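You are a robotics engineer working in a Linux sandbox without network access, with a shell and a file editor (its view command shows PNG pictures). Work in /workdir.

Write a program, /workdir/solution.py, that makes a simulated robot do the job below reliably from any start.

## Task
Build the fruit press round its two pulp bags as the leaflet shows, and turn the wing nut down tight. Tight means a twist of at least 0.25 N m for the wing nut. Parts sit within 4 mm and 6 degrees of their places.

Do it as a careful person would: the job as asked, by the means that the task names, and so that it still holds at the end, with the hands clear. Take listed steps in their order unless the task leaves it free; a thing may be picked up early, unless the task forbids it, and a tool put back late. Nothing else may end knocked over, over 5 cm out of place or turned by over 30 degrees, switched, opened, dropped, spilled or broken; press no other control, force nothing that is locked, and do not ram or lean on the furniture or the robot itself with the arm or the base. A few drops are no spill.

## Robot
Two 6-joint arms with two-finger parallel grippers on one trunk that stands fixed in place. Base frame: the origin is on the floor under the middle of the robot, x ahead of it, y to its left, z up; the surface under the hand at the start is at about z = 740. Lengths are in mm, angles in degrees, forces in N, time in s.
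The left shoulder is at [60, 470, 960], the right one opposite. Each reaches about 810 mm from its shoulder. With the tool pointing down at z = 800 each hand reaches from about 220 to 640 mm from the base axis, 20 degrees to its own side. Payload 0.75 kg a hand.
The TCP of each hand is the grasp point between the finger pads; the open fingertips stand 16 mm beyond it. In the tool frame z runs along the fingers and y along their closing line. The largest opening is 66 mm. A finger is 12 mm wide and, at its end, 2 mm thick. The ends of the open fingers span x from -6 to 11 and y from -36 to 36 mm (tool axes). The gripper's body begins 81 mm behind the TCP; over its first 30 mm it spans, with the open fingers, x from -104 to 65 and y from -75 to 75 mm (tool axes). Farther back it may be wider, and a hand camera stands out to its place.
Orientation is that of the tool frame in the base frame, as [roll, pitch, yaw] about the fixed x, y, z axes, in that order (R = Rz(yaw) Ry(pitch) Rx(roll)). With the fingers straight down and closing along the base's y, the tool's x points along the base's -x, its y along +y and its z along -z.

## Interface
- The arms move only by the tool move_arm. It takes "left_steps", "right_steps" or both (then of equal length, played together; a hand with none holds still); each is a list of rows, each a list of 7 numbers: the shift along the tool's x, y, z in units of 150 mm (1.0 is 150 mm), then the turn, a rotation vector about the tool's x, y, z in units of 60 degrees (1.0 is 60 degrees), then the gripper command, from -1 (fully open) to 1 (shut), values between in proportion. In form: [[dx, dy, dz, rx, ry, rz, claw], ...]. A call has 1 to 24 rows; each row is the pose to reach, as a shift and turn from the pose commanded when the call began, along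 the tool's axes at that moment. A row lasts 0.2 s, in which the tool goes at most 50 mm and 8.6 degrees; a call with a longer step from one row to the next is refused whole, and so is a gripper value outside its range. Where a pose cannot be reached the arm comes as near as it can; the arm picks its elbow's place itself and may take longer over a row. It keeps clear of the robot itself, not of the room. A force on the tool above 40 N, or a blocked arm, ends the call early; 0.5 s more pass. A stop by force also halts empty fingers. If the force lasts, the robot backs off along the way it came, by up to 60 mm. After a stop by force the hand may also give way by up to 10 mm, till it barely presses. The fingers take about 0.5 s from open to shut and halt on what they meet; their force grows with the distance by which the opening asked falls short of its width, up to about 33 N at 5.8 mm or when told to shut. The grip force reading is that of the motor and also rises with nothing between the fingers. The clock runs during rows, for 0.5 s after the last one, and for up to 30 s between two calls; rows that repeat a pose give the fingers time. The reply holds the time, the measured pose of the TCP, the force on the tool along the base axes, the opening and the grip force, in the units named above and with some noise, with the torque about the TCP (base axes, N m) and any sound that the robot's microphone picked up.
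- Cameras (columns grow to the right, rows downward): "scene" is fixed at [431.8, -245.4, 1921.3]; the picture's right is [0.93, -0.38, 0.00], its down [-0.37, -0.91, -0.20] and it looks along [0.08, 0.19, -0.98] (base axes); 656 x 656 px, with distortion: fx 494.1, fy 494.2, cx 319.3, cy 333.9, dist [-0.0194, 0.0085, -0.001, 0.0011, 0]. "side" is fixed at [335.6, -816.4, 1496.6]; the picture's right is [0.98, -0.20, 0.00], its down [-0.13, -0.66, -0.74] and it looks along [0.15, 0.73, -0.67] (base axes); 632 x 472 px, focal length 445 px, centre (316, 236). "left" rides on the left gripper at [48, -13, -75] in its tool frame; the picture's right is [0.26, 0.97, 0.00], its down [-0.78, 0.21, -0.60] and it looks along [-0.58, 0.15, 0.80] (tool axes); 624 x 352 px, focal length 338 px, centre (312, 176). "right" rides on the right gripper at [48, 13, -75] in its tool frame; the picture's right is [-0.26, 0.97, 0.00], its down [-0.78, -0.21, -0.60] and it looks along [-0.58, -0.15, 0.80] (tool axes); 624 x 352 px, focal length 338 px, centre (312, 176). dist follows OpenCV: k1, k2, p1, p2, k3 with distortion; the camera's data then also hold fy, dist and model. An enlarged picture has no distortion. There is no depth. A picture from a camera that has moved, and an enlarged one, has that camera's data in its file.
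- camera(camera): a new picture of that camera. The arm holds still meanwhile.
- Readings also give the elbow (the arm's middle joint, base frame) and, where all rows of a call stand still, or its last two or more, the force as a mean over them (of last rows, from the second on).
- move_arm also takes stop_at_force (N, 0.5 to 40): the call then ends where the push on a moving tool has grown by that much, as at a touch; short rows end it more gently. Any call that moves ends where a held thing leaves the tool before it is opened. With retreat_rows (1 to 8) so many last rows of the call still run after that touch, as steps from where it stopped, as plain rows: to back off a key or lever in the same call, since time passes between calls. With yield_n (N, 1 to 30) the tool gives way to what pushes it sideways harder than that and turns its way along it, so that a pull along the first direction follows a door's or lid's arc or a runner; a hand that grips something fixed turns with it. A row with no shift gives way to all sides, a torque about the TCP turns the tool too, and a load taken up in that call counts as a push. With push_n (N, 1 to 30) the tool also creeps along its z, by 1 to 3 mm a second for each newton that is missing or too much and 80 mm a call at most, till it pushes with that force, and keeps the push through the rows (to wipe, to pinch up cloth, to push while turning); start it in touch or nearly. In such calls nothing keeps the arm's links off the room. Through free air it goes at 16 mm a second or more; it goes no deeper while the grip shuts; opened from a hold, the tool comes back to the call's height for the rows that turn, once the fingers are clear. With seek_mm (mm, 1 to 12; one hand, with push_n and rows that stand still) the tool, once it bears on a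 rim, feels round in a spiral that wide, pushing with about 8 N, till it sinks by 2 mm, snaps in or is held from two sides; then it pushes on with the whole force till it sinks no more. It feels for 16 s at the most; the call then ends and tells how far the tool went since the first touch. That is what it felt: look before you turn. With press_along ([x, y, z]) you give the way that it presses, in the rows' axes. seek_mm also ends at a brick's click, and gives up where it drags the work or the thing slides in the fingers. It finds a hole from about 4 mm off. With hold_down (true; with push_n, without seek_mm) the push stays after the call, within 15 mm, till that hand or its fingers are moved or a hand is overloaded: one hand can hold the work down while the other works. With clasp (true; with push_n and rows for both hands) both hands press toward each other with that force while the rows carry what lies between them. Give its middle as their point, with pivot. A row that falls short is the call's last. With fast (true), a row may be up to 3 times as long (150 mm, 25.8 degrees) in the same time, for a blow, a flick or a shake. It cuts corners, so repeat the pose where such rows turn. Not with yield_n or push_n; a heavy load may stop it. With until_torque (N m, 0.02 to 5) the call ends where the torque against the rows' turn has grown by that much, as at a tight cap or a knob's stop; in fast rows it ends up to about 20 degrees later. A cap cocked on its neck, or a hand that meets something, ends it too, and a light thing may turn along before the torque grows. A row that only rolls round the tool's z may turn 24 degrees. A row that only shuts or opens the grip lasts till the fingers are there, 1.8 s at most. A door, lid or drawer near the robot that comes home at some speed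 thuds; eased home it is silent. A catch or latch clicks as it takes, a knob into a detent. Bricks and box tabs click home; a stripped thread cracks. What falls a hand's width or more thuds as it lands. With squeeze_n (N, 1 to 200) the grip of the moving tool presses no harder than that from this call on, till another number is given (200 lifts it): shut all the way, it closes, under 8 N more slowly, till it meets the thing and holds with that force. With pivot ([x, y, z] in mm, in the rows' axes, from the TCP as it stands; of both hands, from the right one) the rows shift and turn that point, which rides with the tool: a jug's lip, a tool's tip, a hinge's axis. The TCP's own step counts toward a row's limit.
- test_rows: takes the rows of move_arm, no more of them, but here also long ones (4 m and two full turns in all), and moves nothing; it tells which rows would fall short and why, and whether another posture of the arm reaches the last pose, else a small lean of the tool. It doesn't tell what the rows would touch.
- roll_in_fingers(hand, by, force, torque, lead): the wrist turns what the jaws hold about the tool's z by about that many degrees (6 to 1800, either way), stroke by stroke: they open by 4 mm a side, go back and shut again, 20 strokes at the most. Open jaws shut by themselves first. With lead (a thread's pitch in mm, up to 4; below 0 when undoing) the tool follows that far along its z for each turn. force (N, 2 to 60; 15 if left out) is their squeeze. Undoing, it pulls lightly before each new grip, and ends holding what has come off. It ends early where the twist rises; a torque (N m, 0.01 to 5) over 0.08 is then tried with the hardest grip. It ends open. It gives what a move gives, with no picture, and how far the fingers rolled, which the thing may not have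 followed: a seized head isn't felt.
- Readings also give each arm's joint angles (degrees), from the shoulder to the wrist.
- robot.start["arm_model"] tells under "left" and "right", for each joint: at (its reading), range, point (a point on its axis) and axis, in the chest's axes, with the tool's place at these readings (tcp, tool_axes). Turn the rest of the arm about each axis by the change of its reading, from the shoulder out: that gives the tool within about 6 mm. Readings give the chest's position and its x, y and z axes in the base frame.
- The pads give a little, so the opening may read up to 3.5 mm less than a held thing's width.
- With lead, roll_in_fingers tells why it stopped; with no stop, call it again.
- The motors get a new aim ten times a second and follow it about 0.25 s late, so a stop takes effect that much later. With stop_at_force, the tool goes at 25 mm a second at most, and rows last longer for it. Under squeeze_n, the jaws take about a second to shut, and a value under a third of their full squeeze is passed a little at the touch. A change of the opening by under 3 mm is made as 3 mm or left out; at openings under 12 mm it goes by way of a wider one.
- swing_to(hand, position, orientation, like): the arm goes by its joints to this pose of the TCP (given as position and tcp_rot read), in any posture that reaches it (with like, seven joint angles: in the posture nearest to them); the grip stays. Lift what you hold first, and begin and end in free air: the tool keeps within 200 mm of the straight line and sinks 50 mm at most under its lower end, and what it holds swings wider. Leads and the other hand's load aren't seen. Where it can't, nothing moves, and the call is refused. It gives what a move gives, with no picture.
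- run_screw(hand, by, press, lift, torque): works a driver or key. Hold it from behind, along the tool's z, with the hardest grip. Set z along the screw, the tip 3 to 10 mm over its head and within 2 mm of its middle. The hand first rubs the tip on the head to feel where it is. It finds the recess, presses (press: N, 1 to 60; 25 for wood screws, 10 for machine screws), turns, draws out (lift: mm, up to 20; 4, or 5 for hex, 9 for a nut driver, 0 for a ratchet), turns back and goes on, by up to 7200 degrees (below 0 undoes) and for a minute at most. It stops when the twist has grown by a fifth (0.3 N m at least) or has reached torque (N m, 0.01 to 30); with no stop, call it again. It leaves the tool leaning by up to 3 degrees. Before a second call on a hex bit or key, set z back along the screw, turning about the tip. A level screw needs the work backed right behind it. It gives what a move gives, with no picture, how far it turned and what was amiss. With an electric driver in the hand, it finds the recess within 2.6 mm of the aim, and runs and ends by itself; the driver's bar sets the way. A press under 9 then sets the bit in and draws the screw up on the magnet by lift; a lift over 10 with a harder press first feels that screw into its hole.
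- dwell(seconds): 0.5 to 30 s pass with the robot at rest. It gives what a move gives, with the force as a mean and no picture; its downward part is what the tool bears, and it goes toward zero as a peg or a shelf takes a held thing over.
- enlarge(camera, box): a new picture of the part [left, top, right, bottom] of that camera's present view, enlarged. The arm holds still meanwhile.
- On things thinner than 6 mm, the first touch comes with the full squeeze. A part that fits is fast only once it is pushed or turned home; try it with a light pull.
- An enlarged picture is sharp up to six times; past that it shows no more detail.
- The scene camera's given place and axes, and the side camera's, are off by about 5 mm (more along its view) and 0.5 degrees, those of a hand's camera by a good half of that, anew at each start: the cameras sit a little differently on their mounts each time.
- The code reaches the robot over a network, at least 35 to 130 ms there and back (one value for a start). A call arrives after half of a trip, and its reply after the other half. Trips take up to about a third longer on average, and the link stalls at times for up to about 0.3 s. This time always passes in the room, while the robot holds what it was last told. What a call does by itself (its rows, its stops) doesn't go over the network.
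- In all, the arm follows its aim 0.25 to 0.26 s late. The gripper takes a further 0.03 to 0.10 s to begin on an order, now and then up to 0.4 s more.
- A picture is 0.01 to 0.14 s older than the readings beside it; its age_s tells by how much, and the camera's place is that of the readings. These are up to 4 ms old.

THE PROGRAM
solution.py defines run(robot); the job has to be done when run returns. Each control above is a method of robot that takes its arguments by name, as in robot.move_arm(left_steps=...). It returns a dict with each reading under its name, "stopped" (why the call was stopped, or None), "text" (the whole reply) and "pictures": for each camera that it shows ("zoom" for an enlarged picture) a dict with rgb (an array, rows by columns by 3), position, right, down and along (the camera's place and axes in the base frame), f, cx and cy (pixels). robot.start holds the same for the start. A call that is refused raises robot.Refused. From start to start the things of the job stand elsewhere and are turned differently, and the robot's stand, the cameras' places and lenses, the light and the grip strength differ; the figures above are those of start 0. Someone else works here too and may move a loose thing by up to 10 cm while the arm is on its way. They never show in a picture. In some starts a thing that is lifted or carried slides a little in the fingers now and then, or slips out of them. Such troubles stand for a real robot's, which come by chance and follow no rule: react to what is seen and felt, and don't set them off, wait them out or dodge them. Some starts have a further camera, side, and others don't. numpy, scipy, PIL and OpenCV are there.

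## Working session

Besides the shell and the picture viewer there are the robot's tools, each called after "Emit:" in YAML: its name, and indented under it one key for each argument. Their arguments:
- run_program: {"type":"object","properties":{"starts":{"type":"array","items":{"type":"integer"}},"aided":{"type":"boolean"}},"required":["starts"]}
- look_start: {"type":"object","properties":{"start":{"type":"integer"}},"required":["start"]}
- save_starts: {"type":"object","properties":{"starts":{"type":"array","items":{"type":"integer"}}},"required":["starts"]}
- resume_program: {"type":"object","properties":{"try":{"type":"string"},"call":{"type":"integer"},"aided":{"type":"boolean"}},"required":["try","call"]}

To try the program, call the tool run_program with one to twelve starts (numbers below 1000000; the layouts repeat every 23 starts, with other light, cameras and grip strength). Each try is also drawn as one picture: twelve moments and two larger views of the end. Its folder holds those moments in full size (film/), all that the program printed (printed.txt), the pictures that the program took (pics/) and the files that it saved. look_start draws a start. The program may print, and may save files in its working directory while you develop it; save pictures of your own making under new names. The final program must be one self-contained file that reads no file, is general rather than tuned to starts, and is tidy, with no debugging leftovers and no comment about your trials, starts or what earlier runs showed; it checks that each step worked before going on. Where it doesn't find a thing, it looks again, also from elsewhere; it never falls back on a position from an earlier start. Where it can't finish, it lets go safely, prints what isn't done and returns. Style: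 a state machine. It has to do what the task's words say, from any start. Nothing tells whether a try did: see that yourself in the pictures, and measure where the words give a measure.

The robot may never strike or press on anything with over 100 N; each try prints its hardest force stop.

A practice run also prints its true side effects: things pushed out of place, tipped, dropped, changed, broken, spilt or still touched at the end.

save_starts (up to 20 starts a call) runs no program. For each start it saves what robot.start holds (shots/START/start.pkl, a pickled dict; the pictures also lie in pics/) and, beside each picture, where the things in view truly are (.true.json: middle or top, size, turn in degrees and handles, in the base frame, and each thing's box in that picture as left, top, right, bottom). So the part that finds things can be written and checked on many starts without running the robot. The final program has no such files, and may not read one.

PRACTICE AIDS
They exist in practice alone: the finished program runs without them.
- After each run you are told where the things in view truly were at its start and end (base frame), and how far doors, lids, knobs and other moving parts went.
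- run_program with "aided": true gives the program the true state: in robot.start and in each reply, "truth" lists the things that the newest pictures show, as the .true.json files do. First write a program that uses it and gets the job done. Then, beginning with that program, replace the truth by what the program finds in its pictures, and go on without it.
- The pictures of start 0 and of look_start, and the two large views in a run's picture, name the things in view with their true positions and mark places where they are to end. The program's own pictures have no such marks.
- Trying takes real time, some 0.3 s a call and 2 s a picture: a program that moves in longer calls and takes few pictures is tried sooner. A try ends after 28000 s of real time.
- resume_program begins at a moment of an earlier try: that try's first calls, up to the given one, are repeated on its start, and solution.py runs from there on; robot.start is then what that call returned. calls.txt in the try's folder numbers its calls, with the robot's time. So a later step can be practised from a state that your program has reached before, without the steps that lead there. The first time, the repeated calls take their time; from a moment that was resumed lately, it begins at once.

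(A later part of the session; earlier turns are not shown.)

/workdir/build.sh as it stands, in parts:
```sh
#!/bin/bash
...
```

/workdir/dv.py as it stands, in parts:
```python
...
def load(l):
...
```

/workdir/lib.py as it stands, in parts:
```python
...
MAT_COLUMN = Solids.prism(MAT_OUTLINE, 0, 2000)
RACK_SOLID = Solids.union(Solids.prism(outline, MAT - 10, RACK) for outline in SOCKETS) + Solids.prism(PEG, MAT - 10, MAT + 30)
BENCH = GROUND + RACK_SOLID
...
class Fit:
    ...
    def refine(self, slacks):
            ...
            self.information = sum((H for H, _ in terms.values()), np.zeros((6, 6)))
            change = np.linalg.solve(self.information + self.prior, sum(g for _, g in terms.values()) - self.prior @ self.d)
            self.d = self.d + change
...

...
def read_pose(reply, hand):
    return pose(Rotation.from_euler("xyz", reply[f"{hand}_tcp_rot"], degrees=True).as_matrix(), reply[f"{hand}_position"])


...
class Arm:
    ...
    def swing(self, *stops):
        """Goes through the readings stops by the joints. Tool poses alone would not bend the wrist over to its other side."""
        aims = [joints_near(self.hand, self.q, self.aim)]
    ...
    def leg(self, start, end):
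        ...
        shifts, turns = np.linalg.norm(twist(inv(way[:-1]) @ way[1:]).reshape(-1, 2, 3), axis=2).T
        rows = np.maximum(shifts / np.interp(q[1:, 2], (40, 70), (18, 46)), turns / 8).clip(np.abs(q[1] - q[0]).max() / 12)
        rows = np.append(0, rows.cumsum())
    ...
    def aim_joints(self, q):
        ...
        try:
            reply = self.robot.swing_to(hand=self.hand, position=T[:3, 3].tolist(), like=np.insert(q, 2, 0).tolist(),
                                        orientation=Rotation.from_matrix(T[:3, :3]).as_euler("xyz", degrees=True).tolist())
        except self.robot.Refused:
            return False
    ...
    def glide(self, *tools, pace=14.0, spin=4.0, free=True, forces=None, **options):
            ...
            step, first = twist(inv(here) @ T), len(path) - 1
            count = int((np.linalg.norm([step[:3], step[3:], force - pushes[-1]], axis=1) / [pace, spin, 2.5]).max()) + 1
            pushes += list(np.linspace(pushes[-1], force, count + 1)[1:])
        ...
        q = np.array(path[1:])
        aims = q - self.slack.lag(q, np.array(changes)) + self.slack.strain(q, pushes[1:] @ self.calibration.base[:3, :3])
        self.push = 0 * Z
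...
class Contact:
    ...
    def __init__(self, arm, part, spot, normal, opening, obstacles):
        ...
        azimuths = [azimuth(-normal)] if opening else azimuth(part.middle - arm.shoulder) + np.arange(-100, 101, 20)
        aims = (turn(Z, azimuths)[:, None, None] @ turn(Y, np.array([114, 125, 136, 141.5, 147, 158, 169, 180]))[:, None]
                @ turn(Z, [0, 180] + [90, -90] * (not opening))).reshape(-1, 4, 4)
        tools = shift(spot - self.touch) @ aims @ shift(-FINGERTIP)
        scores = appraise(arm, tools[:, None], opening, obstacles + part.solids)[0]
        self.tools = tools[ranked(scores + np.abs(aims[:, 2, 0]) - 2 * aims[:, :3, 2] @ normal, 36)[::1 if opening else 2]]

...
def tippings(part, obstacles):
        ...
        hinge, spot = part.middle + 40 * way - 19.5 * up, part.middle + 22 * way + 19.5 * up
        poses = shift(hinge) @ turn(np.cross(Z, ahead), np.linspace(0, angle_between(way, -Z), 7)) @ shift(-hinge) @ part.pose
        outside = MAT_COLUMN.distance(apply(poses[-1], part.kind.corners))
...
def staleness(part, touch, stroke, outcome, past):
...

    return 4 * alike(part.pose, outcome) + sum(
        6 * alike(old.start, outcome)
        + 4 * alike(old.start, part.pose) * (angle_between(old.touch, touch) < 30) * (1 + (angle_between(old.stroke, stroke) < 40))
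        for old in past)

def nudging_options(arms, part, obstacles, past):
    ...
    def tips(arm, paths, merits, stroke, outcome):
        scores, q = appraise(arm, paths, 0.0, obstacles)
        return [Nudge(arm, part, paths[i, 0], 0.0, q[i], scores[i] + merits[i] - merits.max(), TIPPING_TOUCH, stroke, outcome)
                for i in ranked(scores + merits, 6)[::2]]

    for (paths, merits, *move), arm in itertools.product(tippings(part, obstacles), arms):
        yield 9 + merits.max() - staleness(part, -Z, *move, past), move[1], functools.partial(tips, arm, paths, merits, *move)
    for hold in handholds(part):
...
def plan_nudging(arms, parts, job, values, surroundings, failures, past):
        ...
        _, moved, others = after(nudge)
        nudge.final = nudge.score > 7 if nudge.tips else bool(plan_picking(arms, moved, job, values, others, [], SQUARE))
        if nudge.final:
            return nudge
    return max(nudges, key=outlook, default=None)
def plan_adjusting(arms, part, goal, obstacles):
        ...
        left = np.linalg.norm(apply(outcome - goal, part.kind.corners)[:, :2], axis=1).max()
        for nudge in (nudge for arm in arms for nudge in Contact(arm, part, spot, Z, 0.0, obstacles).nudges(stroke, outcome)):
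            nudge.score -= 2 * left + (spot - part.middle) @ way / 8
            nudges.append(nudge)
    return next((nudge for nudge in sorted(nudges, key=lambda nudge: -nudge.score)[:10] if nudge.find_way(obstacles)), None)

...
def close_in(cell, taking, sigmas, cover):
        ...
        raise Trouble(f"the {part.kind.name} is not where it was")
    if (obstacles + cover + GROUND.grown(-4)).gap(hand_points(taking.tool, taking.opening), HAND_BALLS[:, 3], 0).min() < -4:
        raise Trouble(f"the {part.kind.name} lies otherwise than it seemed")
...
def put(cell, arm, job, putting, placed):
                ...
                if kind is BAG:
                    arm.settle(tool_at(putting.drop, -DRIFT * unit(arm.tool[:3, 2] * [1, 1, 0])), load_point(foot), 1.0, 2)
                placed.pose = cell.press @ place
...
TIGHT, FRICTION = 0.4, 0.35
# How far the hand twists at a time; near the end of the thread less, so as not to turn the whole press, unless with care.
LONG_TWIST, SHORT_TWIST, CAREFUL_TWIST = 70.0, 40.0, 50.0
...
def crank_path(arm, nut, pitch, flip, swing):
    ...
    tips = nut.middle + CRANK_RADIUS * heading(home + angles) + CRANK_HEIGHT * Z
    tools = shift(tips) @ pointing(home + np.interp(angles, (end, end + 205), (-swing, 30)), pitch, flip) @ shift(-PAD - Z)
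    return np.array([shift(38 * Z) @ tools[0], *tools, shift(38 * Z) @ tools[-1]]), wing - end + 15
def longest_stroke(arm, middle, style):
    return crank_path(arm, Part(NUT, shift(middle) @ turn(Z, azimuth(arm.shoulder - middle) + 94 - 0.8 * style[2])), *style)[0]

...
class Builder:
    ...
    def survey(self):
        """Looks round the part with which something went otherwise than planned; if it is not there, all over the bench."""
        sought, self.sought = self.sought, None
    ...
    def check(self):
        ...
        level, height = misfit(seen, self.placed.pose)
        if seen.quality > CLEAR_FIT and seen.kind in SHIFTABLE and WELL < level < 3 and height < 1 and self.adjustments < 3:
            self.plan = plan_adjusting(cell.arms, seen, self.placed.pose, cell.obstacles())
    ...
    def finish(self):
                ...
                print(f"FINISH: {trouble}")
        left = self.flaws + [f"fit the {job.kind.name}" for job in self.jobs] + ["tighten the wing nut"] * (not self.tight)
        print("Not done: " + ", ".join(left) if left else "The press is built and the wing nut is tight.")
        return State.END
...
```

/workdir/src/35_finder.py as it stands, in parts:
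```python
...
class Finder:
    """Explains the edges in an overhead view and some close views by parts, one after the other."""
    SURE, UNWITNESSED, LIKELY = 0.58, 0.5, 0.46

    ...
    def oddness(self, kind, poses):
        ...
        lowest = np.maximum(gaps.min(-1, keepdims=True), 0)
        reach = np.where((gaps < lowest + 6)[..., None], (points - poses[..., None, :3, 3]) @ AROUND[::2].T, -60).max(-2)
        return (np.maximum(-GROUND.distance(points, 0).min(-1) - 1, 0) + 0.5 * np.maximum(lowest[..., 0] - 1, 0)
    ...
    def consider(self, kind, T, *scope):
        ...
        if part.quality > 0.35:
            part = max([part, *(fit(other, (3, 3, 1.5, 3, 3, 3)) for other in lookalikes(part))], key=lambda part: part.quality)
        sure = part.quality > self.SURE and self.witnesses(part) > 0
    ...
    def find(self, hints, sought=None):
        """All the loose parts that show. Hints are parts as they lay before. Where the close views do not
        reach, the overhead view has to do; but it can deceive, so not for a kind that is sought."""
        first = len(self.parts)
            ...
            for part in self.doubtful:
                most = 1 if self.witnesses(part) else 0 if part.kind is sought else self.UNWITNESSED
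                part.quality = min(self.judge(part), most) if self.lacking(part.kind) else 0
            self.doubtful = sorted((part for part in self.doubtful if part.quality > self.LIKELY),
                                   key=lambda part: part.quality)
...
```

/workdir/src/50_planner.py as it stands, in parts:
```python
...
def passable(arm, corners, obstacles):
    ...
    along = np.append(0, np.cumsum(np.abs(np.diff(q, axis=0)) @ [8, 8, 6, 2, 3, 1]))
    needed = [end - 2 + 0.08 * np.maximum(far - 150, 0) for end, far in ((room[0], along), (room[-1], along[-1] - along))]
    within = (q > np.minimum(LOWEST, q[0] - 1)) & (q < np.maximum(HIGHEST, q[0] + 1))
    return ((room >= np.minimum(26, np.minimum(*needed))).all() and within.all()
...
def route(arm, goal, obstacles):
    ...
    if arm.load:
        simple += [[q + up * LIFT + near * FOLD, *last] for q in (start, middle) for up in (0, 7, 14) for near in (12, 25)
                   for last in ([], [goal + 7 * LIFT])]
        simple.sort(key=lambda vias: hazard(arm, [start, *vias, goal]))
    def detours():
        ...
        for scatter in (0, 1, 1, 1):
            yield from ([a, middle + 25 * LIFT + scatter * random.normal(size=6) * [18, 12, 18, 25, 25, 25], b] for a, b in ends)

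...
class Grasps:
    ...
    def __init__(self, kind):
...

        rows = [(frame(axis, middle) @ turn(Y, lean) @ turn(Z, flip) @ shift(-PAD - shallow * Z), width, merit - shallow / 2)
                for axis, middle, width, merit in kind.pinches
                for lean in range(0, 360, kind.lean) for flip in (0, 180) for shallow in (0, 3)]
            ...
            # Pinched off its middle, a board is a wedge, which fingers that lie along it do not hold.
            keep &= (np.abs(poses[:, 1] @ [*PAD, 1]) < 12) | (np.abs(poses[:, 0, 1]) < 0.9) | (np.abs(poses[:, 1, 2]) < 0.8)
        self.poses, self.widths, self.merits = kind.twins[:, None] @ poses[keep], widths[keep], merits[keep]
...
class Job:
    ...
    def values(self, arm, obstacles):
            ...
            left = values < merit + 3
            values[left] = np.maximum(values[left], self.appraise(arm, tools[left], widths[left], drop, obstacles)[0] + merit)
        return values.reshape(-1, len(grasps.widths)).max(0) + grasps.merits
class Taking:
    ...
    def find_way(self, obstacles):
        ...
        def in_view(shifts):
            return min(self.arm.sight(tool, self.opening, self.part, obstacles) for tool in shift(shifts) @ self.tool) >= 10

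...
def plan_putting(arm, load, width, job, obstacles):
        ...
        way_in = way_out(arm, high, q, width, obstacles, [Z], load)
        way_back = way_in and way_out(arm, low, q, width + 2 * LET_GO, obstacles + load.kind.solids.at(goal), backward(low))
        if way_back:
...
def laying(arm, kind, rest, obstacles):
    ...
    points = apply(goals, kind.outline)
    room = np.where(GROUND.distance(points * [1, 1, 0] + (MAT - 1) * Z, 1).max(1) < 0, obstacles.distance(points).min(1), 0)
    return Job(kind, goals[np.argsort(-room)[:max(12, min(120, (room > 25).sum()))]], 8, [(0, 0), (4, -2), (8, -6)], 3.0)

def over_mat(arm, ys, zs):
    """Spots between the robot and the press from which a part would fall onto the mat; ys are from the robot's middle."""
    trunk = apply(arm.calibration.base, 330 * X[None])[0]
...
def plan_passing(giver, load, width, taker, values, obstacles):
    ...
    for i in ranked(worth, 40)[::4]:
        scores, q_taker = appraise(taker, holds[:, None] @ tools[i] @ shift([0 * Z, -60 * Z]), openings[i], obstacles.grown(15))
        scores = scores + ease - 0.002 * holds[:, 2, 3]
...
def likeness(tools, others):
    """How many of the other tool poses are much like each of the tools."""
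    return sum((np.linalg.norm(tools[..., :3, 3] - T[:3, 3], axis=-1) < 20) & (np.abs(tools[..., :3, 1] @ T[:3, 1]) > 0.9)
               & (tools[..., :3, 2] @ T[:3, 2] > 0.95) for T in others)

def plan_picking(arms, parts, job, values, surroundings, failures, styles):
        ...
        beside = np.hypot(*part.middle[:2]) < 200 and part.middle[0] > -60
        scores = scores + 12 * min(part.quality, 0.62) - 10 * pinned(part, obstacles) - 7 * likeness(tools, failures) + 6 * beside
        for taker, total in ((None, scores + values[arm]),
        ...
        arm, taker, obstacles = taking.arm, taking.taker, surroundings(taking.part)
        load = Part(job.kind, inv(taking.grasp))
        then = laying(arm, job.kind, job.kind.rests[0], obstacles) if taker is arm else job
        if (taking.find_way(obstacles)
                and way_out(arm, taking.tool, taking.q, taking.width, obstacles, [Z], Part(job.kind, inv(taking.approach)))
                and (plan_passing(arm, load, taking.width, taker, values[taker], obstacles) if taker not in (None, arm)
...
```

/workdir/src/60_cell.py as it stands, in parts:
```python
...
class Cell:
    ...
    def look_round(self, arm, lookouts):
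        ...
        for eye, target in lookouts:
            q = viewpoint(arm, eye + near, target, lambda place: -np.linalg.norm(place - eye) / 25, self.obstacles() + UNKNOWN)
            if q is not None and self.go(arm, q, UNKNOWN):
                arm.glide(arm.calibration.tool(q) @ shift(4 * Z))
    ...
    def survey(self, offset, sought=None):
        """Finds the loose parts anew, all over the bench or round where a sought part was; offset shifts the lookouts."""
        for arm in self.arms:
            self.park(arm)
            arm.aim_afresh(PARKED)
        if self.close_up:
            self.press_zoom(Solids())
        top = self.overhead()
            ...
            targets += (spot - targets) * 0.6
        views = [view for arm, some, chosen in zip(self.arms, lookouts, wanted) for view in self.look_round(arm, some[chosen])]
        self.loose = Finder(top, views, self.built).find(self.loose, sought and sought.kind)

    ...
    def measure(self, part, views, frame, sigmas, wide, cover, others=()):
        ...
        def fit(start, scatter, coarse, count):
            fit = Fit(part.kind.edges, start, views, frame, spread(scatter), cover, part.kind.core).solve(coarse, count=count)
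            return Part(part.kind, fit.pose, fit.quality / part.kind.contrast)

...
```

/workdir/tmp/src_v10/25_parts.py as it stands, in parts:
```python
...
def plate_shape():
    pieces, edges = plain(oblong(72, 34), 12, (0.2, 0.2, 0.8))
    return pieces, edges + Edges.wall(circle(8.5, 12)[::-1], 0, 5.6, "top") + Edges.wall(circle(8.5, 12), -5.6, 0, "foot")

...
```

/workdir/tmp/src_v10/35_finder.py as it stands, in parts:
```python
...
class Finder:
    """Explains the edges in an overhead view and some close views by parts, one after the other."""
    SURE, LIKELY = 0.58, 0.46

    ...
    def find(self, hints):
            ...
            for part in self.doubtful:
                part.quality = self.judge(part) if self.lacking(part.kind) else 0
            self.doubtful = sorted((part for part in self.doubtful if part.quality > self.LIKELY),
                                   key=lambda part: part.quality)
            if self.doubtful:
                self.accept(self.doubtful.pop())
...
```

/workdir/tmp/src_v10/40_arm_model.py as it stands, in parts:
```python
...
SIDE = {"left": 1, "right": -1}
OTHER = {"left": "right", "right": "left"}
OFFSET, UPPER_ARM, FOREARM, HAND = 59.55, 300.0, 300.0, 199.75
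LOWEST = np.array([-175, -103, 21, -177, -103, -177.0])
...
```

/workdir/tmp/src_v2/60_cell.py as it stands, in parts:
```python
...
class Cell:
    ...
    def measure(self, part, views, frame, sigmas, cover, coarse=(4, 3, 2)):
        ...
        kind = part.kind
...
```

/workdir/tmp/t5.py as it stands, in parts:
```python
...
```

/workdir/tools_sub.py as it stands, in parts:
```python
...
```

```bash
cd /workdir; cp -r src tmp/src_v11pre; cat > tmp/ed.py <<'E'
from tools_sub import *
sub('40','OTHER = {"left": "right", "right": "left"}\n','')
sub('45','''        """Goes through the readings stops by the joints. Tool poses alone would not bend the wrist over to its other side."""''','''        """Goes through the readings stops by the joints. Tool poses alone would not bend the wrist over."""''')
sub('50','''    """Spots between the robot and the press from which a part would fall onto the mat; ys are from the robot's middle."""''','''    """Spots between the robot and the press from which a part would fall onto the mat; ys are from the trunk."""''')
sub('60','''        """Finds the loose parts anew, all over the bench or round where a sought part was; offset shifts the lookouts."""''','''        """Finds the loose parts anew, all over the bench or round a sought part; offset shifts the lookouts."""''')
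sub('75','''# How far the hand twists at a time; near the end of the thread less, so as not to turn the whole press, unless with care.''','''# How far the hand twists at a time: freely; near the end of the thread, where it could turn the whole press; with care.''')
sub('80','''        """Looks round the part with which something went otherwise than planned; if it is not there, all over the bench."""''','''        """Looks round the part that has been moved or missed; if it is not there, all over the bench."""''')
sub('20','''RACK_SOLID = Solids.union(Solids.prism(outline, MAT - 10, RACK) for outline in SOCKETS) + Solids.prism(PEG, MAT - 10, MAT + 30)''','''RACK_SOLID = (Solids.union(Solids.prism(outline, MAT - 10, RACK) for outline in SOCKETS)
              + Solids.prism(PEG, MAT - 10, MAT + 30))''')
sub('25','''    return pieces, edges + Edges.wall(circle(8.5, 12)[::-1], 0, 5.6, "top") + Edges.wall(circle(8.5, 12), -5.6, 0, "foot")''','''    bore = circle(8.5, 12)
    return pieces, edges + Edges.wall(bore[::-1], 0, 5.6, "top") + Edges.wall(bore, -5.6, 0, "foot")''')
sub('30','''            change = np.linalg.solve(self.information + self.prior, sum(g for _, g in terms.values()) - self.prior @ self.d)''','''            pull = sum(g for _, g in terms.values()) - self.prior @ self.d
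            change = np.linalg.solve(self.information + self.prior, pull)''')
sub('35','''        reach = np.where((gaps < lowest + 6)[..., None], (points - poses[..., None, :3, 3]) @ AROUND[::2].T, -60).max(-2)''','''        levers = (points - poses[..., None, :3, 3]) @ AROUND[::2].T
        reach = np.where((gaps < lowest + 6)[..., None], levers, -60).max(-2)''')
sub('35','''            part = max([part, *(fit(other, (3, 3, 1.5, 3, 3, 3)) for other in lookalikes(part))], key=lambda part: part.quality)''','''            others = [fit(other, (3, 3, 1.5, 3, 3, 3)) for other in lookalikes(part)]
            part = max([part, *others], key=lambda part: part.quality)''')
sub('45','''    return pose(Rotation.from_euler("xyz", reply[f"{hand}_tcp_rot"], degrees=True).as_matrix(), reply[f"{hand}_position"])''','''    rotation = Rotation.from_euler("xyz", reply[f"{hand}_tcp_rot"], degrees=True)
    return pose(rotation.as_matrix(), reply[f"{hand}_position"])''')
sub('45','''        rows = np.maximum(shifts / np.interp(q[1:, 2], (40, 70), (18, 46)), turns / 8).clip(np.abs(q[1] - q[0]).max() / 12)''','''        paces = np.interp(q[1:, 2], (40, 70), (18, 46))
        rows = np.maximum(shifts / paces, turns / 8).clip(np.abs(q[1] - q[0]).max() / 12)''')
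sub('45','''        try:
            reply = self.robot.swing_to(hand=self.hand, position=T[:3, 3].tolist(), like=np.insert(q, 2, 0).tolist(),
                                        orientation=Rotation.from_matrix(T[:3, :3]).as_euler("xyz", degrees=True).tolist())''','''        angles = Rotation.from_matrix(T[:3, :3]).as_euler("xyz", degrees=True)
        try:
            reply = self.robot.swing_to(hand=self.hand, position=T[:3, 3].tolist(), orientation=angles.tolist(),
                                        like=np.insert(q, 2, 0).tolist())''')
sub('45','''            count = int((np.linalg.norm([step[:3], step[3:], force - pushes[-1]], axis=1) / [pace, spin, 2.5]).max()) + 1''','''            sizes = np.linalg.norm([step[:3], step[3:], force - pushes[-1]], axis=1)
            count = int((sizes / [pace, spin, 2.5]).max()) + 1''')
sub('45','''        aims = q - self.slack.lag(q, np.array(changes)) + self.slack.strain(q, pushes[1:] @ self.calibration.base[:3, :3])''','''        strain = self.slack.strain(q, pushes[1:] @ self.calibration.base[:3, :3])
        aims = q - self.slack.lag(q, np.array(changes)) + strain''')
sub('50','''    needed = [end - 2 + 0.08 * np.maximum(far - 150, 0) for end, far in ((room[0], along), (room[-1], along[-1] - along))]''','''    needed = [end - 2 + 0.08 * np.maximum(far - 150, 0)
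              for end, far in ((room[0], along), (room[-1], along[-1] - along))]''')
sub('50','''        simple += [[q + up * LIFT + near * FOLD, *last] for q in (start, middle) for up in (0, 7, 14) for near in (12, 25)
                   for last in ([], [goal + 7 * LIFT])]''','''        simple += [[q + up * LIFT + near * FOLD, *last] for q in (start, middle) for up in (0, 7, 14)
                   for near in (12, 25) for last in ([], [goal + 7 * LIFT])]''')
sub('50','''            yield from ([a, middle + 25 * LIFT + scatter * random.normal(size=6) * [18, 12, 18, 25, 25, 25], b] for a, b in ends)''','''            for a, b in ends:
                yield [a, middle + 25 * LIFT + scatter * random.normal(size=6) * [18, 12, 18, 25, 25, 25], b]''')
sub('50','''        rows = [(frame(axis, middle) @ turn(Y, lean) @ turn(Z, flip) @ shift(-PAD - shallow * Z), width, merit - shallow / 2)
                for axis, middle, width, merit in kind.pinches''','''        rows = [(frame(axis, middle) @ turn(Y, lean) @ turn(Z, flip) @ shift(-PAD - shallow * Z),
                 width, merit - shallow / 2) for axis, middle, width, merit in kind.pinches''')
sub('50','''            keep &= (np.abs(poses[:, 1] @ [*PAD, 1]) < 12) | (np.abs(poses[:, 0, 1]) < 0.9) | (np.abs(poses[:, 1, 2]) < 0.8)''','''            central = np.abs(poses[:, 1] @ [*PAD, 1]) < 12
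            keep &= central | (np.abs(poses[:, 0, 1]) < 0.9) | (np.abs(poses[:, 1, 2]) < 0.8)''')
sub('50','''            values[left] = np.maximum(values[left], self.appraise(arm, tools[left], widths[left], drop, obstacles)[0] + merit)''','''            scores, _ = self.appraise(arm, tools[left], widths[left], drop, obstacles)
            values[left] = np.maximum(values[left], scores + merit)''')
sub('50','''            return min(self.arm.sight(tool, self.opening, self.part, obstacles) for tool in shift(shifts) @ self.tool) >= 10''','''            tools = shift(shifts) @ self.tool
            return min(self.arm.sight(tool, self.opening, self.part, obstacles) for tool in tools) >= 10''')
sub('50','''        way_back = way_in and way_out(arm, low, q, width + 2 * LET_GO, obstacles + load.kind.solids.at(goal), backward(low))''','''        crowd = obstacles + load.kind.solids.at(goal)
        way_back = way_in and way_out(arm, low, q, width + 2 * LET_GO, crowd, backward(low))''')
sub('50','''    room = np.where(GROUND.distance(points * [1, 1, 0] + (MAT - 1) * Z, 1).max(1) < 0, obstacles.distance(points).min(1), 0)
    return Job(kind, goals[np.argsort(-room)[:max(12, min(120, (room > 25).sum()))]], 8, [(0, 0), (4, -2), (8, -6)], 3.0)''','''    on_mat = GROUND.distance(points * [1, 1, 0] + (MAT - 1) * Z, 1).max(1) < 0
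    room = np.where(on_mat, obstacles.distance(points).min(1), 0)
    roomiest = np.argsort(-room)[:max(12, min(120, (room > 25).sum()))]
    return Job(kind, goals[roomiest], 8, [(0, 0), (4, -2), (8, -6)], 3.0)''')
sub('50','''        scores, q_taker = appraise(taker, holds[:, None] @ tools[i] @ shift([0 * Z, -60 * Z]), openings[i], obstacles.grown(15))''','''        paths = holds[:, None] @ tools[i] @ shift([0 * Z, -60 * Z])
        scores, q_taker = appraise(taker, paths, openings[i], obstacles.grown(15))''')
sub('50','''    return sum((np.linalg.norm(tools[..., :3, 3] - T[:3, 3], axis=-1) < 20) & (np.abs(tools[..., :3, 1] @ T[:3, 1]) > 0.9)
               & (tools[..., :3, 2] @ T[:3, 2] > 0.95) for T in others)''','''    return sum((np.linalg.norm(tools[..., :3, 3] - T[:3, 3], axis=-1) < 20)
               & (np.abs(tools[..., :3, 1] @ T[:3, 1]) > 0.9) & (tools[..., :3, 2] @ T[:3, 2] > 0.95) for T in others)''')
sub('50','''        scores = scores + 12 * min(part.quality, 0.62) - 10 * pinned(part, obstacles) - 7 * likeness(tools, failures) + 6 * beside''','''        scores = (scores + 12 * min(part.quality, 0.62) - 10 * pinned(part, obstacles) - 7 * likeness(tools, failures)
                  + 6 * beside)''')
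sub('50','''        load = Part(job.kind, inv(taking.grasp))
''','''        load, unsquared = Part(job.kind, inv(taking.grasp)), Part(job.kind, inv(taking.approach))
''')
sub('50','''obstacles, [Z], Part(job.kind, inv(taking.approach)))''','''obstacles, [Z], unsquared)''')
sub('52','''        aims = (turn(Z, azimuths)[:, None, None] @ turn(Y, np.array([114, 125, 136, 141.5, 147, 158, 169, 180]))[:, None]
''','''        pitches = np.array([114, 125, 136, 141.5, 147, 158, 169, 180])
        aims = (turn(Z, azimuths)[:, None, None] @ turn(Y, pitches)[:, None]
''')
sub('52','''        self.tools = tools[ranked(scores + np.abs(aims[:, 2, 0]) - 2 * aims[:, :3, 2] @ normal, 36)[::1 if opening else 2]]''','''        best = ranked(scores + np.abs(aims[:, 2, 0]) - 2 * aims[:, :3, 2] @ normal, 36)
        self.tools = tools[best[::1 if opening else 2]]''')
sub('52','''        poses = shift(hinge) @ turn(np.cross(Z, ahead), np.linspace(0, angle_between(way, -Z), 7)) @ shift(-hinge) @ part.pose''','''        tilts = turn(np.cross(Z, ahead), np.linspace(0, angle_between(way, -Z), 7))
        poses = shift(hinge) @ tilts @ shift(-hinge) @ part.pose''')
sub('52','''    return 4 * alike(part.pose, outcome) + sum(
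        6 * alike(old.start, outcome)
        + 4 * alike(old.start, part.pose) * (angle_between(old.touch, touch) < 30) * (1 + (angle_between(old.stroke, stroke) < 40))
        for old in past)''','''    def repeats(old):
        return (angle_between(old.touch, touch) < 30) * (1 + (angle_between(old.stroke, stroke) < 40))

    return 4 * alike(part.pose, outcome) + sum(
        6 * alike(old.start, outcome) + 4 * alike(old.start, part.pose) * repeats(old) for old in past)''')
sub('52','''        return [Nudge(arm, part, paths[i, 0], 0.0, q[i], scores[i] + merits[i] - merits.max(), TIPPING_TOUCH, stroke, outcome)
                for i in ranked(scores + merits, 6)[::2]]''','''        scores = scores + merits - merits.max()
        return [Nudge(arm, part, paths[i, 0], 0.0, q[i], scores[i], TIPPING_TOUCH, stroke, outcome)
                for i in ranked(scores, 6)[::2]]''')
sub('52','''        yield 9 + merits.max() - staleness(part, -Z, *move, past), move[1], functools.partial(tips, arm, paths, merits, *move)''','''        worth = 9 + merits.max() - staleness(part, -Z, *move, past)
        yield worth, move[1], functools.partial(tips, arm, paths, merits, *move)''')
sub('52','''        nudge.final = nudge.score > 7 if nudge.tips else bool(plan_picking(arms, moved, job, values, others, [], SQUARE))
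        if nudge.final:
''','''        if nudge.score > 7 if nudge.tips else plan_picking(arms, moved, job, values, others, [], SQUARE):
            nudge.final = True
''')
sub('52','''        for nudge in (nudge for arm in arms for nudge in Contact(arm, part, spot, Z, 0.0, obstacles).nudges(stroke, outcome)):
            nudge.score -= 2 * left + (spot - part.middle) @ way / 8
            nudges.append(nudge)
    return next((nudge for nudge in sorted(nudges, key=lambda nudge: -nudge.score)[:10] if nudge.find_way(obstacles)), None)''','''        for arm in arms:
            for nudge in Contact(arm, part, spot, Z, 0.0, obstacles).nudges(stroke, outcome):
                nudge.score -= 2 * left + (spot - part.middle) @ way / 8
                nudges.append(nudge)
    nudges.sort(key=lambda nudge: -nudge.score)
    return next((nudge for nudge in nudges[:10] if nudge.find_way(obstacles)), None)''')
sub('60','''            q = viewpoint(arm, eye + near, target, lambda place: -np.linalg.norm(place - eye) / 25, self.obstacles() + UNKNOWN)''','''            q = viewpoint(arm, eye + near, target, lambda place: -np.linalg.norm(place - eye) / 25,
                          self.obstacles() + UNKNOWN)''')
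sub('60','''        views = [view for arm, some, chosen in zip(self.arms, lookouts, wanted) for view in self.look_round(arm, some[chosen])]''','''        views = [view for arm, some, chosen in zip(self.arms, lookouts, wanted)
                 for view in self.look_round(arm, some[chosen])]''')
sub('60','''            fit = Fit(part.kind.edges, start, views, frame, spread(scatter), cover, part.kind.core).solve(coarse, count=count)
            return Part(part.kind, fit.pose, fit.quality / part.kind.contrast)''','''            kind = part.kind
            fit = Fit(kind.edges, start, views, frame, spread(scatter), cover, kind.core).solve(coarse, count=count)
            return Part(kind, fit.pose, fit.quality / kind.contrast)''')
sub('70','''    if (obstacles + cover + GROUND.grown(-4)).gap(hand_points(taking.tool, taking.opening), HAND_BALLS[:, 3], 0).min() < -4:''','''    around = obstacles + cover + GROUND.grown(-4)
    if around.gap(hand_points(taking.tool, taking.opening), HAND_BALLS[:, 3], 0).min() < -4:''')
sub('70','''                    arm.settle(tool_at(putting.drop, -DRIFT * unit(arm.tool[:3, 2] * [1, 1, 0])), load_point(foot), 1.0, 2)''','''                    drift = DRIFT * unit(arm.tool[:3, 2] * [1, 1, 0])
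                    arm.settle(tool_at(putting.drop, -drift), load_point(foot), 1.0, 2)''')
sub('75','''    tools = shift(tips) @ pointing(home + np.interp(angles, (end, end + 205), (-swing, 30)), pitch, flip) @ shift(-PAD - Z)''','''    azimuths = home + np.interp(angles, (end, end + 205), (-swing, 30))
    tools = shift(tips) @ pointing(azimuths, pitch, flip) @ shift(-PAD - Z)''')
sub('75','''    return crank_path(arm, Part(NUT, shift(middle) @ turn(Z, azimuth(arm.shoulder - middle) + 94 - 0.8 * style[2])), *style)[0]''','''    nut = Part(NUT, shift(middle) @ turn(Z, azimuth(arm.shoulder - middle) + 94 - 0.8 * style[2]))
    return crank_path(arm, nut, *style)[0]''')
sub('80','''        if seen.quality > CLEAR_FIT and seen.kind in SHIFTABLE and WELL < level < 3 and height < 1 and self.adjustments < 3:''','''        shiftable = seen.quality > CLEAR_FIT and seen.kind in SHIFTABLE and height < 1
        if shiftable and WELL < level < 3 and self.adjustments < 3:''')
sub('80','''        left = self.flaws + [f"fit the {job.kind.name}" for job in self.jobs] + ["tighten the wing nut"] * (not self.tight)''','''        left = self.flaws + [f"fit the {job.kind.name}" for job in self.jobs]
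        left += ["tighten the wing nut"] * (not self.tight)''')
E
PYTHONPATH=. python tmp/ed.py; awk 'length>120{print FILENAME":"FNR":"$0}' src/*.py; sed -n 100,152p src/25_parts.py; sed -n 170,190p src/40_arm_model.py
```

```text
src/25_parts.py:139:BAG = Kind("bag", 2, plain(segment(50.9, 11.9), 86, (0.7, 3.4, 5.6)), 0.15, PULP, [Z, X, -X, (-1, 0.2, 0), (-1, 0.45, 0)], spins(1, X),
src/40_arm_model.py:179:HAND_SOLID = Solids.union([Solids.box((-33, 30), (-75, 75), (-106, -78)), Solids.box((-104, -33), (-22, 22), (-130, -85)),

def hoop_shape():
    edges = Edges.wall(circle(71.6, 40), -9.5, 9.5, step=12) + bore(55.8, 5, 9.5, 40)
    return ring(55.8, 72, -9.5, 9.5, 20), edges


def plate_shape():
    pieces, edges = plain(oblong(72, 34), 12, (0.2, 0.2, 0.8))
    bore = circle(8.5, 12)
    return pieces, edges + Edges.wall(bore[::-1], 0, 5.6, "top") + Edges.wall(bore, -5.6, 0, "foot")


def nut_shape():
    wing = np.array([(x, s * y, z) for x, y, *zs in ((14, 7.2, -7.3, 12.6), (45, 4.9, 7.3, 23))
                     for z in zs for s in (1, -1)])
    pieces = [prism(circle(17, 14), -13, 13), wing, wing * [-1, -1, 1]]
    edges = Edges.union([Edges.wall(circle(17, 20), -13, 13), bore(7.5, -13, 13, 10), *map(Edges.hull, pieces[1:])])
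    return pieces, edges[Solids.union(map(Solids.hull, pieces)).distance(edges.points) > -1]


def across_segment(radius, cut, zs):
    """Pinches from the flat to the round side of a segment; off its middle they squeeze it out."""
    ys = (0, 10, -10, 15, -15, 19, -19)
    widths = [np.sqrt(radius ** 2 - max(abs(y) - 5, 0) ** 2) - cut for y in ys]
    return [(X, ((width + cut - radius) / 2, y, z), width, -(y / 11) ** 2) for y, width in zip(ys, widths) for z in zs]


WOOD, MIRROR = [(-0.25, 0.25, -0.14, 1)], [(-1, 0.2, -1, 1)]
RED, PULP, IRON = [(0.28, 2, -1, 1), (-0.2, 2, -1, -0.14)], [(-0.08, 0.7, -1, -0.14)], [(-1, 0.0, -1, -0.11)]

BASE = Kind("base", 1, base_shape(), 1.0, RED, [], spins(1), [])
SLEEVE = Kind("sleeve", 1, sleeve_shape(), 0.03, MIRROR, [Z, X], spins(18, X),
              [(X, (0, 0, z), 19, 0) for z in (0, 14, 24, 31)], 90, 0.78)
STAVE = Kind("stave", 10, plain(oblong(10, 30), 120, 1.05), 0.025, WOOD,
             [X, Z, Y, (1, 0, 1.1), (0, 1, 1.2), (1, 0.45, 0), (1, 0, 0.3)], spins(2, X),
             [(Y, (0, 0, z), 30, merit) for z, merit in ((0, 0), (25, 0), (42, 0), (52, 0), (55, -1))]
             + [(X, (0, y, z), 10, -y / 10) for y in (0, 8) for z in (0, 25, 42, 52)])
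HOOP_WALL = 16.2
HOOP = Kind("hoop", 1, hoop_shape(), 0.12, RED, [Z], spins(24), [(X, (63.9, 0, 3), HOOP_WALL, 0)])
BAG = Kind("bag", 2, plain(segment(50.9, 11.9), 86, (0.7, 3.4, 5.6)), 0.15, PULP, [Z, X, -X, (-1, 0.2, 0), (-1, 0.45, 0)], spins(1, X),
           across_segment(50.9, 11.9, (0, 20, 31)), contrast=0.92)
BOARD = Kind("board", 2, plain(segment(51.7, 8.5), 22, (0.8, 1, 1.1)), 0.05, WOOD,
             [Z, (0.45, 0, 1), (-0.45, 0, 1), (0, 0.45, 1), (0, -0.45, 1)], spins(1, X),
             across_segment(51.7, 8.5, (0, 4))
             + [(Z, (x, y, 0), 22, -1) for x, y in ((10, 0), (-11, 0), (-11, 36), (2, 25))])
BLOCK = Kind("block", 2, plain(oblong(22, 80), 24, 0.8), 0.03, WOOD, [Z, Y], spins(2, X),
             [(axis, y * Y + side * np.cross(axis, Y), width, -y / 30)
              for axis, width in ((X, 22), (Z, 24)) for y in (0, 18, 31) for side in (0, 4)])
PLATE = Kind("plate", 1, plate_shape(), 0.15, IRON, [Z], spins(2, X),
             [(Y, (x, 0, 0), 34, -x / 15) for x in (0, 14, 27)] + [(Z, (26, 0, 0), 12, -2)])
NUT = Kind("nut", 1, nut_shape(), 0.1, RED, [Z, Y, -Z, (0.4, 0, 1), (0, 0.4, 1)], spins(2),
           [(Y, (0, 0, z), 34, 0) for z in (-5, 0, 5)] + [(Y, (33, 0, 10), 12, -2), (Z, (0, 11, 0), 26, -1)])
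KINDS = (HOOP, BAG, NUT, PLATE, BOARD, BLOCK, SLEEVE, STAVE)

def finger_points(zs, across):
    """Points on the inner and outer face of the finger on the +y side, with the jaws shut."""
    low, high, outer = (np.interp(-zs, -FINGER[:, 0], FINGER[:, i]) for i in (1, 2, 3))
    return np.array([(x, y, z) for z, a, b, o in zip(zs, low, high, outer)
                     for x in np.linspace(a, b, across) for y in (FINGER_SLANT * (16 - z), o)])


FINGER_SOLID = Solids.union(Solids.hull(finger_points(FINGER[i:i + 2, 0], 2)) for i in range(len(FINGER) - 1))
HAND_SOLID = Solids.union([Solids.box((-33, 30), (-75, 75), (-106, -78)), Solids.box((-104, -33), (-22, 22), (-130, -85)),
                           Solids.box((-36, 30), (-38, 38), (-215, -106)), Solids.box((25, 65), (-25, 25), (-92, -69))])
FOREARM_SOLID = Solids.box((0, FOREARM + 20), (-32, 32), (-32, 32))
UPPER_ARM_SOLID = Solids.box((-40, 80), (-45, 45), (-60, UPPER_ARM + 30))


def finger_solids(opening):
    finger = FINGER_SOLID.at(shift(opening / 2 * Y))
    return finger + finger.at(np.diag([1.0, -1, 1, 1]))


def fill_hand():
```

```bash
cd /workdir; cat > tmp/ed.py <<'E'
from tools_sub import *
sub('25','''BAG = Kind("bag", 2, plain(segment(50.9, 11.9), 86, (0.7, 3.4, 5.6)), 0.15, PULP, [Z, X, -X, (-1, 0.2, 0), (-1, 0.45, 0)], spins(1, X),
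           across_segment''','''BAG = Kind("bag", 2, plain(segment(50.9, 11.9), 86, (0.7, 3.4, 5.6)), 0.15, PULP,
           [Z, X, -X, (-1, 0.2, 0), (-1, 0.45, 0)], spins(1, X), across_segment''')
sub('40','''HAND_SOLID = Solids.union([Solids.box((-33, 30), (-75, 75), (-106, -78)), Solids.box((-104, -33), (-22, 22), (-130, -85)),
                           Solids.box((-36, 30), (-38, 38), (-215, -106)), Solids.box((25, 65), (-25, 25), (-92, -69))])''',
'''HAND_SOLID = (Solids.box((-33, 30), (-75, 75), (-106, -78)) + Solids.box((-104, -33), (-22, 22), (-130, -85))
              + Solids.box((-36, 30), (-38, 38), (-215, -106)) + Solids.box((25, 65), (-25, 25), (-92, -69)))''')
sub('52','''        if nudge.score > 7 if nudge.tips else plan_picking(arms, moved, job, values, others, [], SQUARE):
            nudge.final = True
''','''        nudge.final = (nudge.score > 7 if nudge.tips
                       else bool(plan_picking(arms, moved, job, values, others, [], SQUARE)))
        if nudge.final:
''')
E
PYTHONPATH=. python tmp/ed.py; awk 'length>120{print FILENAME":"FNR":"$0}' src/*.py; ./build.sh; cat mock.py | head -70; (timeout 500 ./py mock.py 9 13 | tail -12); cat tmp/m_exp.py
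```

```text
"""Kinematic mock: perfect arms, no pictures. usage: ./py mock.py layouts..."""
import sys, os, pickle, time, traceback, numpy as np, dev
import warnings; warnings.simplefilter('ignore')
def one(l):
    os.makedirs(f'/workdir/tmp/mock{l}',exist_ok=True); os.chdir(f'/workdir/tmp/mock{l}')
    G={'__name__':'sol'}; exec(compile(open('/workdir/lib.py').read()+open('/workdir/devlog.py').read(),'sol.py','exec'),G)
    class S: pass
    s=S(); s.__dict__=G; K={k.name:k for k in s.KINDS}
    o=pickle.load(open('/workdir/tmp/data.pkl','rb'))[l]
    class Robot:
        class Refused(Exception): pass
        def __init__(r):
            r.start=dev.start(l); r.t=0; r.q={h:np.delete(r.start[h+'_joint angles'],2).astype(float) for h in s.HANDS}; r.open={h:66. for h in s.HANDS}; r.b=None; r.gripped={}
        def reply(r):
            d=dict(time=r.t,stopped=None,text='')
            for h in s.HANDS:
                T=s.forward(h,r.q[h]); d.update({h+'_position':T[:3,3],h+'_tcp_rot':s.Rotation.from_matrix(T[:3,:3]).as_euler('xyz',degrees=True),h+'_joint angles':np.insert(r.q[h],2,0),h+'_opening':r.open[h],h+'_contact_force':[0,0,0],h+'_moment':[0,0,0],h+'_finger_force':0})
            return d
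        def swing_to(r,hand,position,orientation,like): r.q[hand]=np.delete(like,2); r.t+=2.5; return r.reply()
        def dwell(r,seconds): r.t+=seconds; return r.reply()
        def move_arm(r,**k):
            for h in s.HANDS:
                if h+'_steps' in k:
                    rows=np.array(k[h+'_steps']); T=s.forward(h,r.q[h]); prev=T; assert len(rows)<=24
                    for row in rows:
                        N=T@s.motion(row[:6]*[150,150,150,60,60,60]); d=s.twist(s.inv(prev)@N); prev=N
                        if np.linalg.norm(d[:3])>50 or np.linalg.norm(d[3:])>8.6: raise r.Refused(f'step {d}')
                        r.q[h]=s.joints_near(h,r.q[h],N)
                    r.open[h]=max(33*(1-rows[-1,6]),r.gripped.get(h,0)); r.t+=.5+.2*len(rows)
            return r.reply()
        def camera(r,camera):
            a=[a for a in r.b.cell.arms if a.hand==camera][0]; T=s.forward(camera,r.q[camera])@a.calibration.given_mount
            return dict(pictures={camera:dict(rgb=np.zeros((352,624,3),np.uint8),position=T[:3,3],right=T[:3,0],down=T[:3,1],along=T[:3,2],f=338,cx=312,cy=176)})
        def enlarge(r,camera,box): return dict(pictures=dict(zoom=dict(rgb=np.zeros((64,64,3),np.uint8),f=338,cx=32,cy=32)))
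    r=Robot(); b=r.b=s.Builder(s.Spy(r)); c=b.cell
    def find_press():
        for a in c.arms: a.swing(s.PARKED); a.calibration.base=o['hands'][a.hand][2].base
        c.scene=o['scene']; c.stands=s.RACK_SOLID+s.FURNITURE+s.TRUNK.at(a.calibration.base)
    def survey(*a):
        for a in c.arms: c.park(a)
        if not c.loose and len(c.built)==1:
            c.loose=[s.Part(K[n],T,q) for n,T,q in pickle.load(open(f'/workdir/tmp/parts{l}.pkl','rb')) if q>.5]
            for p in c.loose: p.pose=s.shift(max(0,-s.GROUND.distance(p.points,5).min()-1)*s.Z)@p.pose
    c.press_zoom=lambda *a:c.zoom(890*s.Z,140); c.find_press,c.survey=find_press,survey; c.measure=lambda part,*a,**k:s.Part(part.kind,part.pose,.8); G['locate_camera']=lambda *a:None
    s.Slack.strain=lambda self,q,f:0*q; s.Slack.lag=lambda self,q,ch:0*q; s.Slack.learn=lambda *a:None
    take=G['take']
    def take2(cell,taking,*a):
        r.gripped[taking.arm.hand]=taking.width; return take(cell,taking,*a)
    G['take']=take2
    rec=b.recover; skipped=[]
    look=G['look_at_nut']
    def look2(cell,t):
        n=cell.built[-1]; t=min(t,(n.middle[2]-s.SEAT)*200); n.pose=s.shift(-t/200*s.Z)@n.pose; return look(cell,t)
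    G['look_at_nut']=look2
    tw=G['twist_nut']
    def tw2(cell,*a):
        r.gripped.update(left=0,right=0); sj=s.Arm.set_jaws
        def jaws(a,o): r.gripped[a.hand]=34*(o==0); sj(a,o)
        s.Arm.set_jaws=jaws
        try: return tw(cell,*a)
        finally: s.Arm.set_jaws=sj
    G['twist_nut']=tw2
    def recover():
        if not b.jobs: return s.State.FINISH
        skipped.append(b.job.kind.name); b.setbacks=0
        for a in c.arms: a.hold(None); r.q[a.hand]=s.PARKED.copy(); a.read(r.reply()); a.aim=s.forward(a.hand,a.q)
        c.built.append(s.Part(b.job.kind,b.job.goals[0])); b.jobs.pop(0); return s.State.CHOOSE if b.jobs else s.State.FINISH
    b.recover=recover
    hold=s.Arm.hold
    def hold2(a,load):
9: sim 1360s pics 462 calls 1216 cpu 71 | The press is built and the wing nut is tight.
13: sim 1210s pics 438 calls 1098 cpu 62 | CHOOSE: no stave is in view | EXAMINE: the bag does not show clearly in the hand | The press is built and the wing nut is tight.
def main(b):
    D.cap=3000
    b.run()
```

```bash
cd /workdir; cat > tmp/x2.py <<'E'
import sys; sys.path.insert(0,'/workdir/tmp')
from s1 import *
from multiprocessing import Pool
def one(a):
    run,start,pics=a
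    top,views,built,loose=rebuild(run,start,pics); S=surveys(run,start)
    prev=pickle.load(open(f'/workdir/runs/{run:03d}_start{start}/survey{S[S.index(pics)-1]}.pkl','rb'))['loose']
    hints=[Part(KIND[k],T,q) for k,T,q in prev if min(np.linalg.norm(T[:3,3]-p.middle) for p in loose)<6]
    out=Finder(top,views,built).find(hints,STAVE)
    return f'{a} views {len(views)} hints {len(hints)} found {len(out)} new '+str([(p.middle.round(),round(p.quality,2)) for p in out if min(np.linalg.norm(p.middle-h.middle) for h in hints)>6])
for o in Pool(2).imap(one,((31,300,54),(31,316,39),(31,316,69),(31,339,39))): print(o)
E
timeout 500 ./py tmp/x2.py
```

```text
(31, 300, 54) views 4 hints 19 found 19 new []
(31, 316, 39) views 4 hints 19 found 19 new []
(31, 316, 69) views 4 hints 19 found 19 new []
(31, 339, 39) views 4 hints 19 found 19 new []
```

```bash
cd /workdir; cat > tmp/x3.py <<'E'
import sys; sys.path.insert(0,'/workdir/tmp')
from s1 import *
for run,start,pics in ((31,316,39),(31,339,39)):
    top,views,built,loose=rebuild(run,start,pics); S=surveys(run,start)
    nxt=pickle.load(open(f'/workdir/runs/{run:03d}_start{start}/survey{S[S.index(pics)+1]}.pkl','rb'))['loose']
    real=[Part(KIND[k],T,q) for k,T,q in nxt if min(np.linalg.norm(T[:3,3]-p.middle) for p in loose)>10][0]
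    f=Finder(top,views,built)
    for p in loose[:-1]: f.accept(p)
    print(real.middle,'judge',f.judge(real),'wit',f.witnesses(real),'tint',tinted(real,f.views,RACK_SOLID+f.solids),[ (v.eye.round(),v.project(real.middle).round()) for v in views])
    for T in f.guesses(STAVE,8)[:5]: print('  guess',T[:3,3].round(),T[:3,2].round(1))
    print(f.consider(STAVE,real.pose,(1.5,1.5,1,1.5,1.5,2)),[(p.middle,p.quality) for p in f.doubtful])
ims=[cv2.resize(np.clip(v.image[...,::-1],0,255).astype(np.uint8),None,fx=.64,fy=.64) for v in views]
cv2.imwrite('/workdir/tmp/a.png',np.hstack(ims))
E
timeout 500 ./py tmp/x3.py; ./lg 31 316 76 96 | grep -a "cam\|swing [lr]" | cut -c1-120
```

```text
[-25.  143.  756.6] judge 0.7734601608589571 wit 0 tint 0.9871794871794872 [(array([-108.,  160., 1087.]), array([351., 213.])), (array([ -13.,  260., 1053.]), array([345., 209.])), (array([-209.,  114., 1026.]), array([328., 206.])), (array([-112.,  282., 1048.]), array([270., 208.]))]
  guess [-25. 146. 762.] [ 0.5 -0.9 -0.1]
  guess [-81. 181. 812.] [0. 0. 1.]
  guess [-37. 161. 812.] [-0.  0.  1.]
  guess [-24. 177. 812.] [-0.  0.  1.]
  guess [-93. 232. 812.] [ 0. -0.  1.]
False [(array([-25. , 142.9, 756.5]), np.float64(0.7327703327654855))]
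[-26.9 140.5 756.1] judge 0.7467437093523375 wit 0 tint 0.9864864864864865 [(array([-106.,  155., 1090.]), array([355., 212.])), (array([  -8.,  254., 1049.]), array([348., 206.])), (array([-207.,  105., 1025.]), array([332., 208.])), (array([-109.,  274., 1048.]), array([277., 205.]))]
  guess [-27. 144. 757.] [ 0.5 -0.9  0. ]
  guess [-49. 278. 812.] [-0. -0.  1.]
  guess [-51. 192. 812.] [0. 0. 1.]
  guess [-28. 144. 769.] [-0.4  0.9  0.3]
  guess [-40. 278. 812.] [0. 0. 1.]
False [(array([-26.9, 140.4, 756.1]), np.float64(0.7453819447620176))]
125s c83 cam top q0.81 n511 [-0.1 -0.1 0 ] [-0.0,0.0,0.0]
130s c84 swing l [30 14 92 44 56 57] 1 err [0.4 0.2 -0.3 -0.2 -0 0.3]
131s c86 cam 36 q0.89 n188 [0.7 0.4 0.2] [0.03,0.03,0.06]
133s c87 swing l [12 33 80 64 80 46] 1 err [-0.3 -0.6 0.2 -0.3 0.3 0.1]
134s c89 cam 37 q0.88 n248 [0.8 0.4 0.3] [0.05,-0.02,-0.02]
137s c90 swing l [48 9 106 20 36 68] 1 err [0.1 0.1 0.2 -0.2 0.2 -0.1]
138s c92 cam 38 q0.85 n175 [-0.1 -0.4 0.4] [-0.03,-0.03,-0.04]
140s c93 swing l [12 17 105 62 75 29] 1 err [-0.6 0.1 -0.1 -0.1 0.3 -0.3]
141s c95 cam 39 q0.88 n268 [0.1 0.3 0.4] [0.04,-0.01,0.02]
144s c96 swing l [0 -45 117 0 105 0] 1 err [0.4 -0.3 -0.6 -0.3 0.7 0.8]
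```

```bash
cd /workdir; cat > tmp/ed.py <<'E'
from tools_sub import *
sub('35','''                most = 1 if self.witnesses(part) else 0 if part.kind is sought else self.UNWITNESSED
                part.quality = min(self.judge(part), most) if self.lacking(part.kind) else 0
''','''                part.quality = self.judge(part) if self.lacking(part.kind) else 0
                if not self.witnesses(part):
                    part.quality = 0 if part.kind is sought else self.LIKELY + (part.quality - self.LIKELY) / 6
''')
sub('35','SURE, UNWITNESSED, LIKELY = 0.58, 0.5, 0.46','SURE, LIKELY = 0.58, 0.46')
sub('35','''Where the close views do not
        reach, the overhead view has to do; but it can deceive, so not for a kind that is sought."""''','''Where the close views do not
        reach, the overhead view has to do; it can deceive, so it counts for less, and not for a sought kind."""''')
sub('60','''            self.park(arm)
            arm.aim_afresh(PARKED)
''','''            self.park(arm)
            arm.aim_afresh(PARKED)
            arm.set_jaws(FULL_OPENING)
''')
E
PYTHONPATH=. python tmp/ed.py; ./build.sh; grep -n "PARKED *=" src/*.py; grep -n "FULL_OPENING *=\|FULL_OPENING,.*=" src/*.py; timeout 300 ./py tmp/x2.py; ./build.sh devlog.py tmp/m_exp.py
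```

```text
src/40_arm_model.py:10:PARKED = np.array([0, -45, 117, 0, 105, 0.0])
src/40_arm_model.py:11:FULL_OPENING = 66.0
(31, 300, 54) views 4 hints 19 found 19 new []
(31, 316, 39) views 4 hints 19 found 19 new []
(31, 316, 69) views 4 hints 19 found 19 new []
(31, 339, 39) views 4 hints 19 found 19 new []
```

```bash
cd /workdir; sed -i 's/D.cap=3000/D.cap=2700/' tmp/m_exp.py; ./build.sh devlog.py tmp/m_exp.py; rm -rf tmp/src_v11; cp -r src tmp/src_v11; python -c "import ast;ast.parse(open('solution.py').read())"; for s in 507 530 523 524 510 519 528 514 520 511 522 521; do echo -n "$s:L$((s%23)) "; done; df -h /workdir | tail -1
```

```text
507:L1 530:L1 523:L17 524:L18 510:L4 519:L13 528:L22 514:L8 520:L14 511:L5 522:L16 521:L15 /dev/vda        252G   22G   60G  27% /
```

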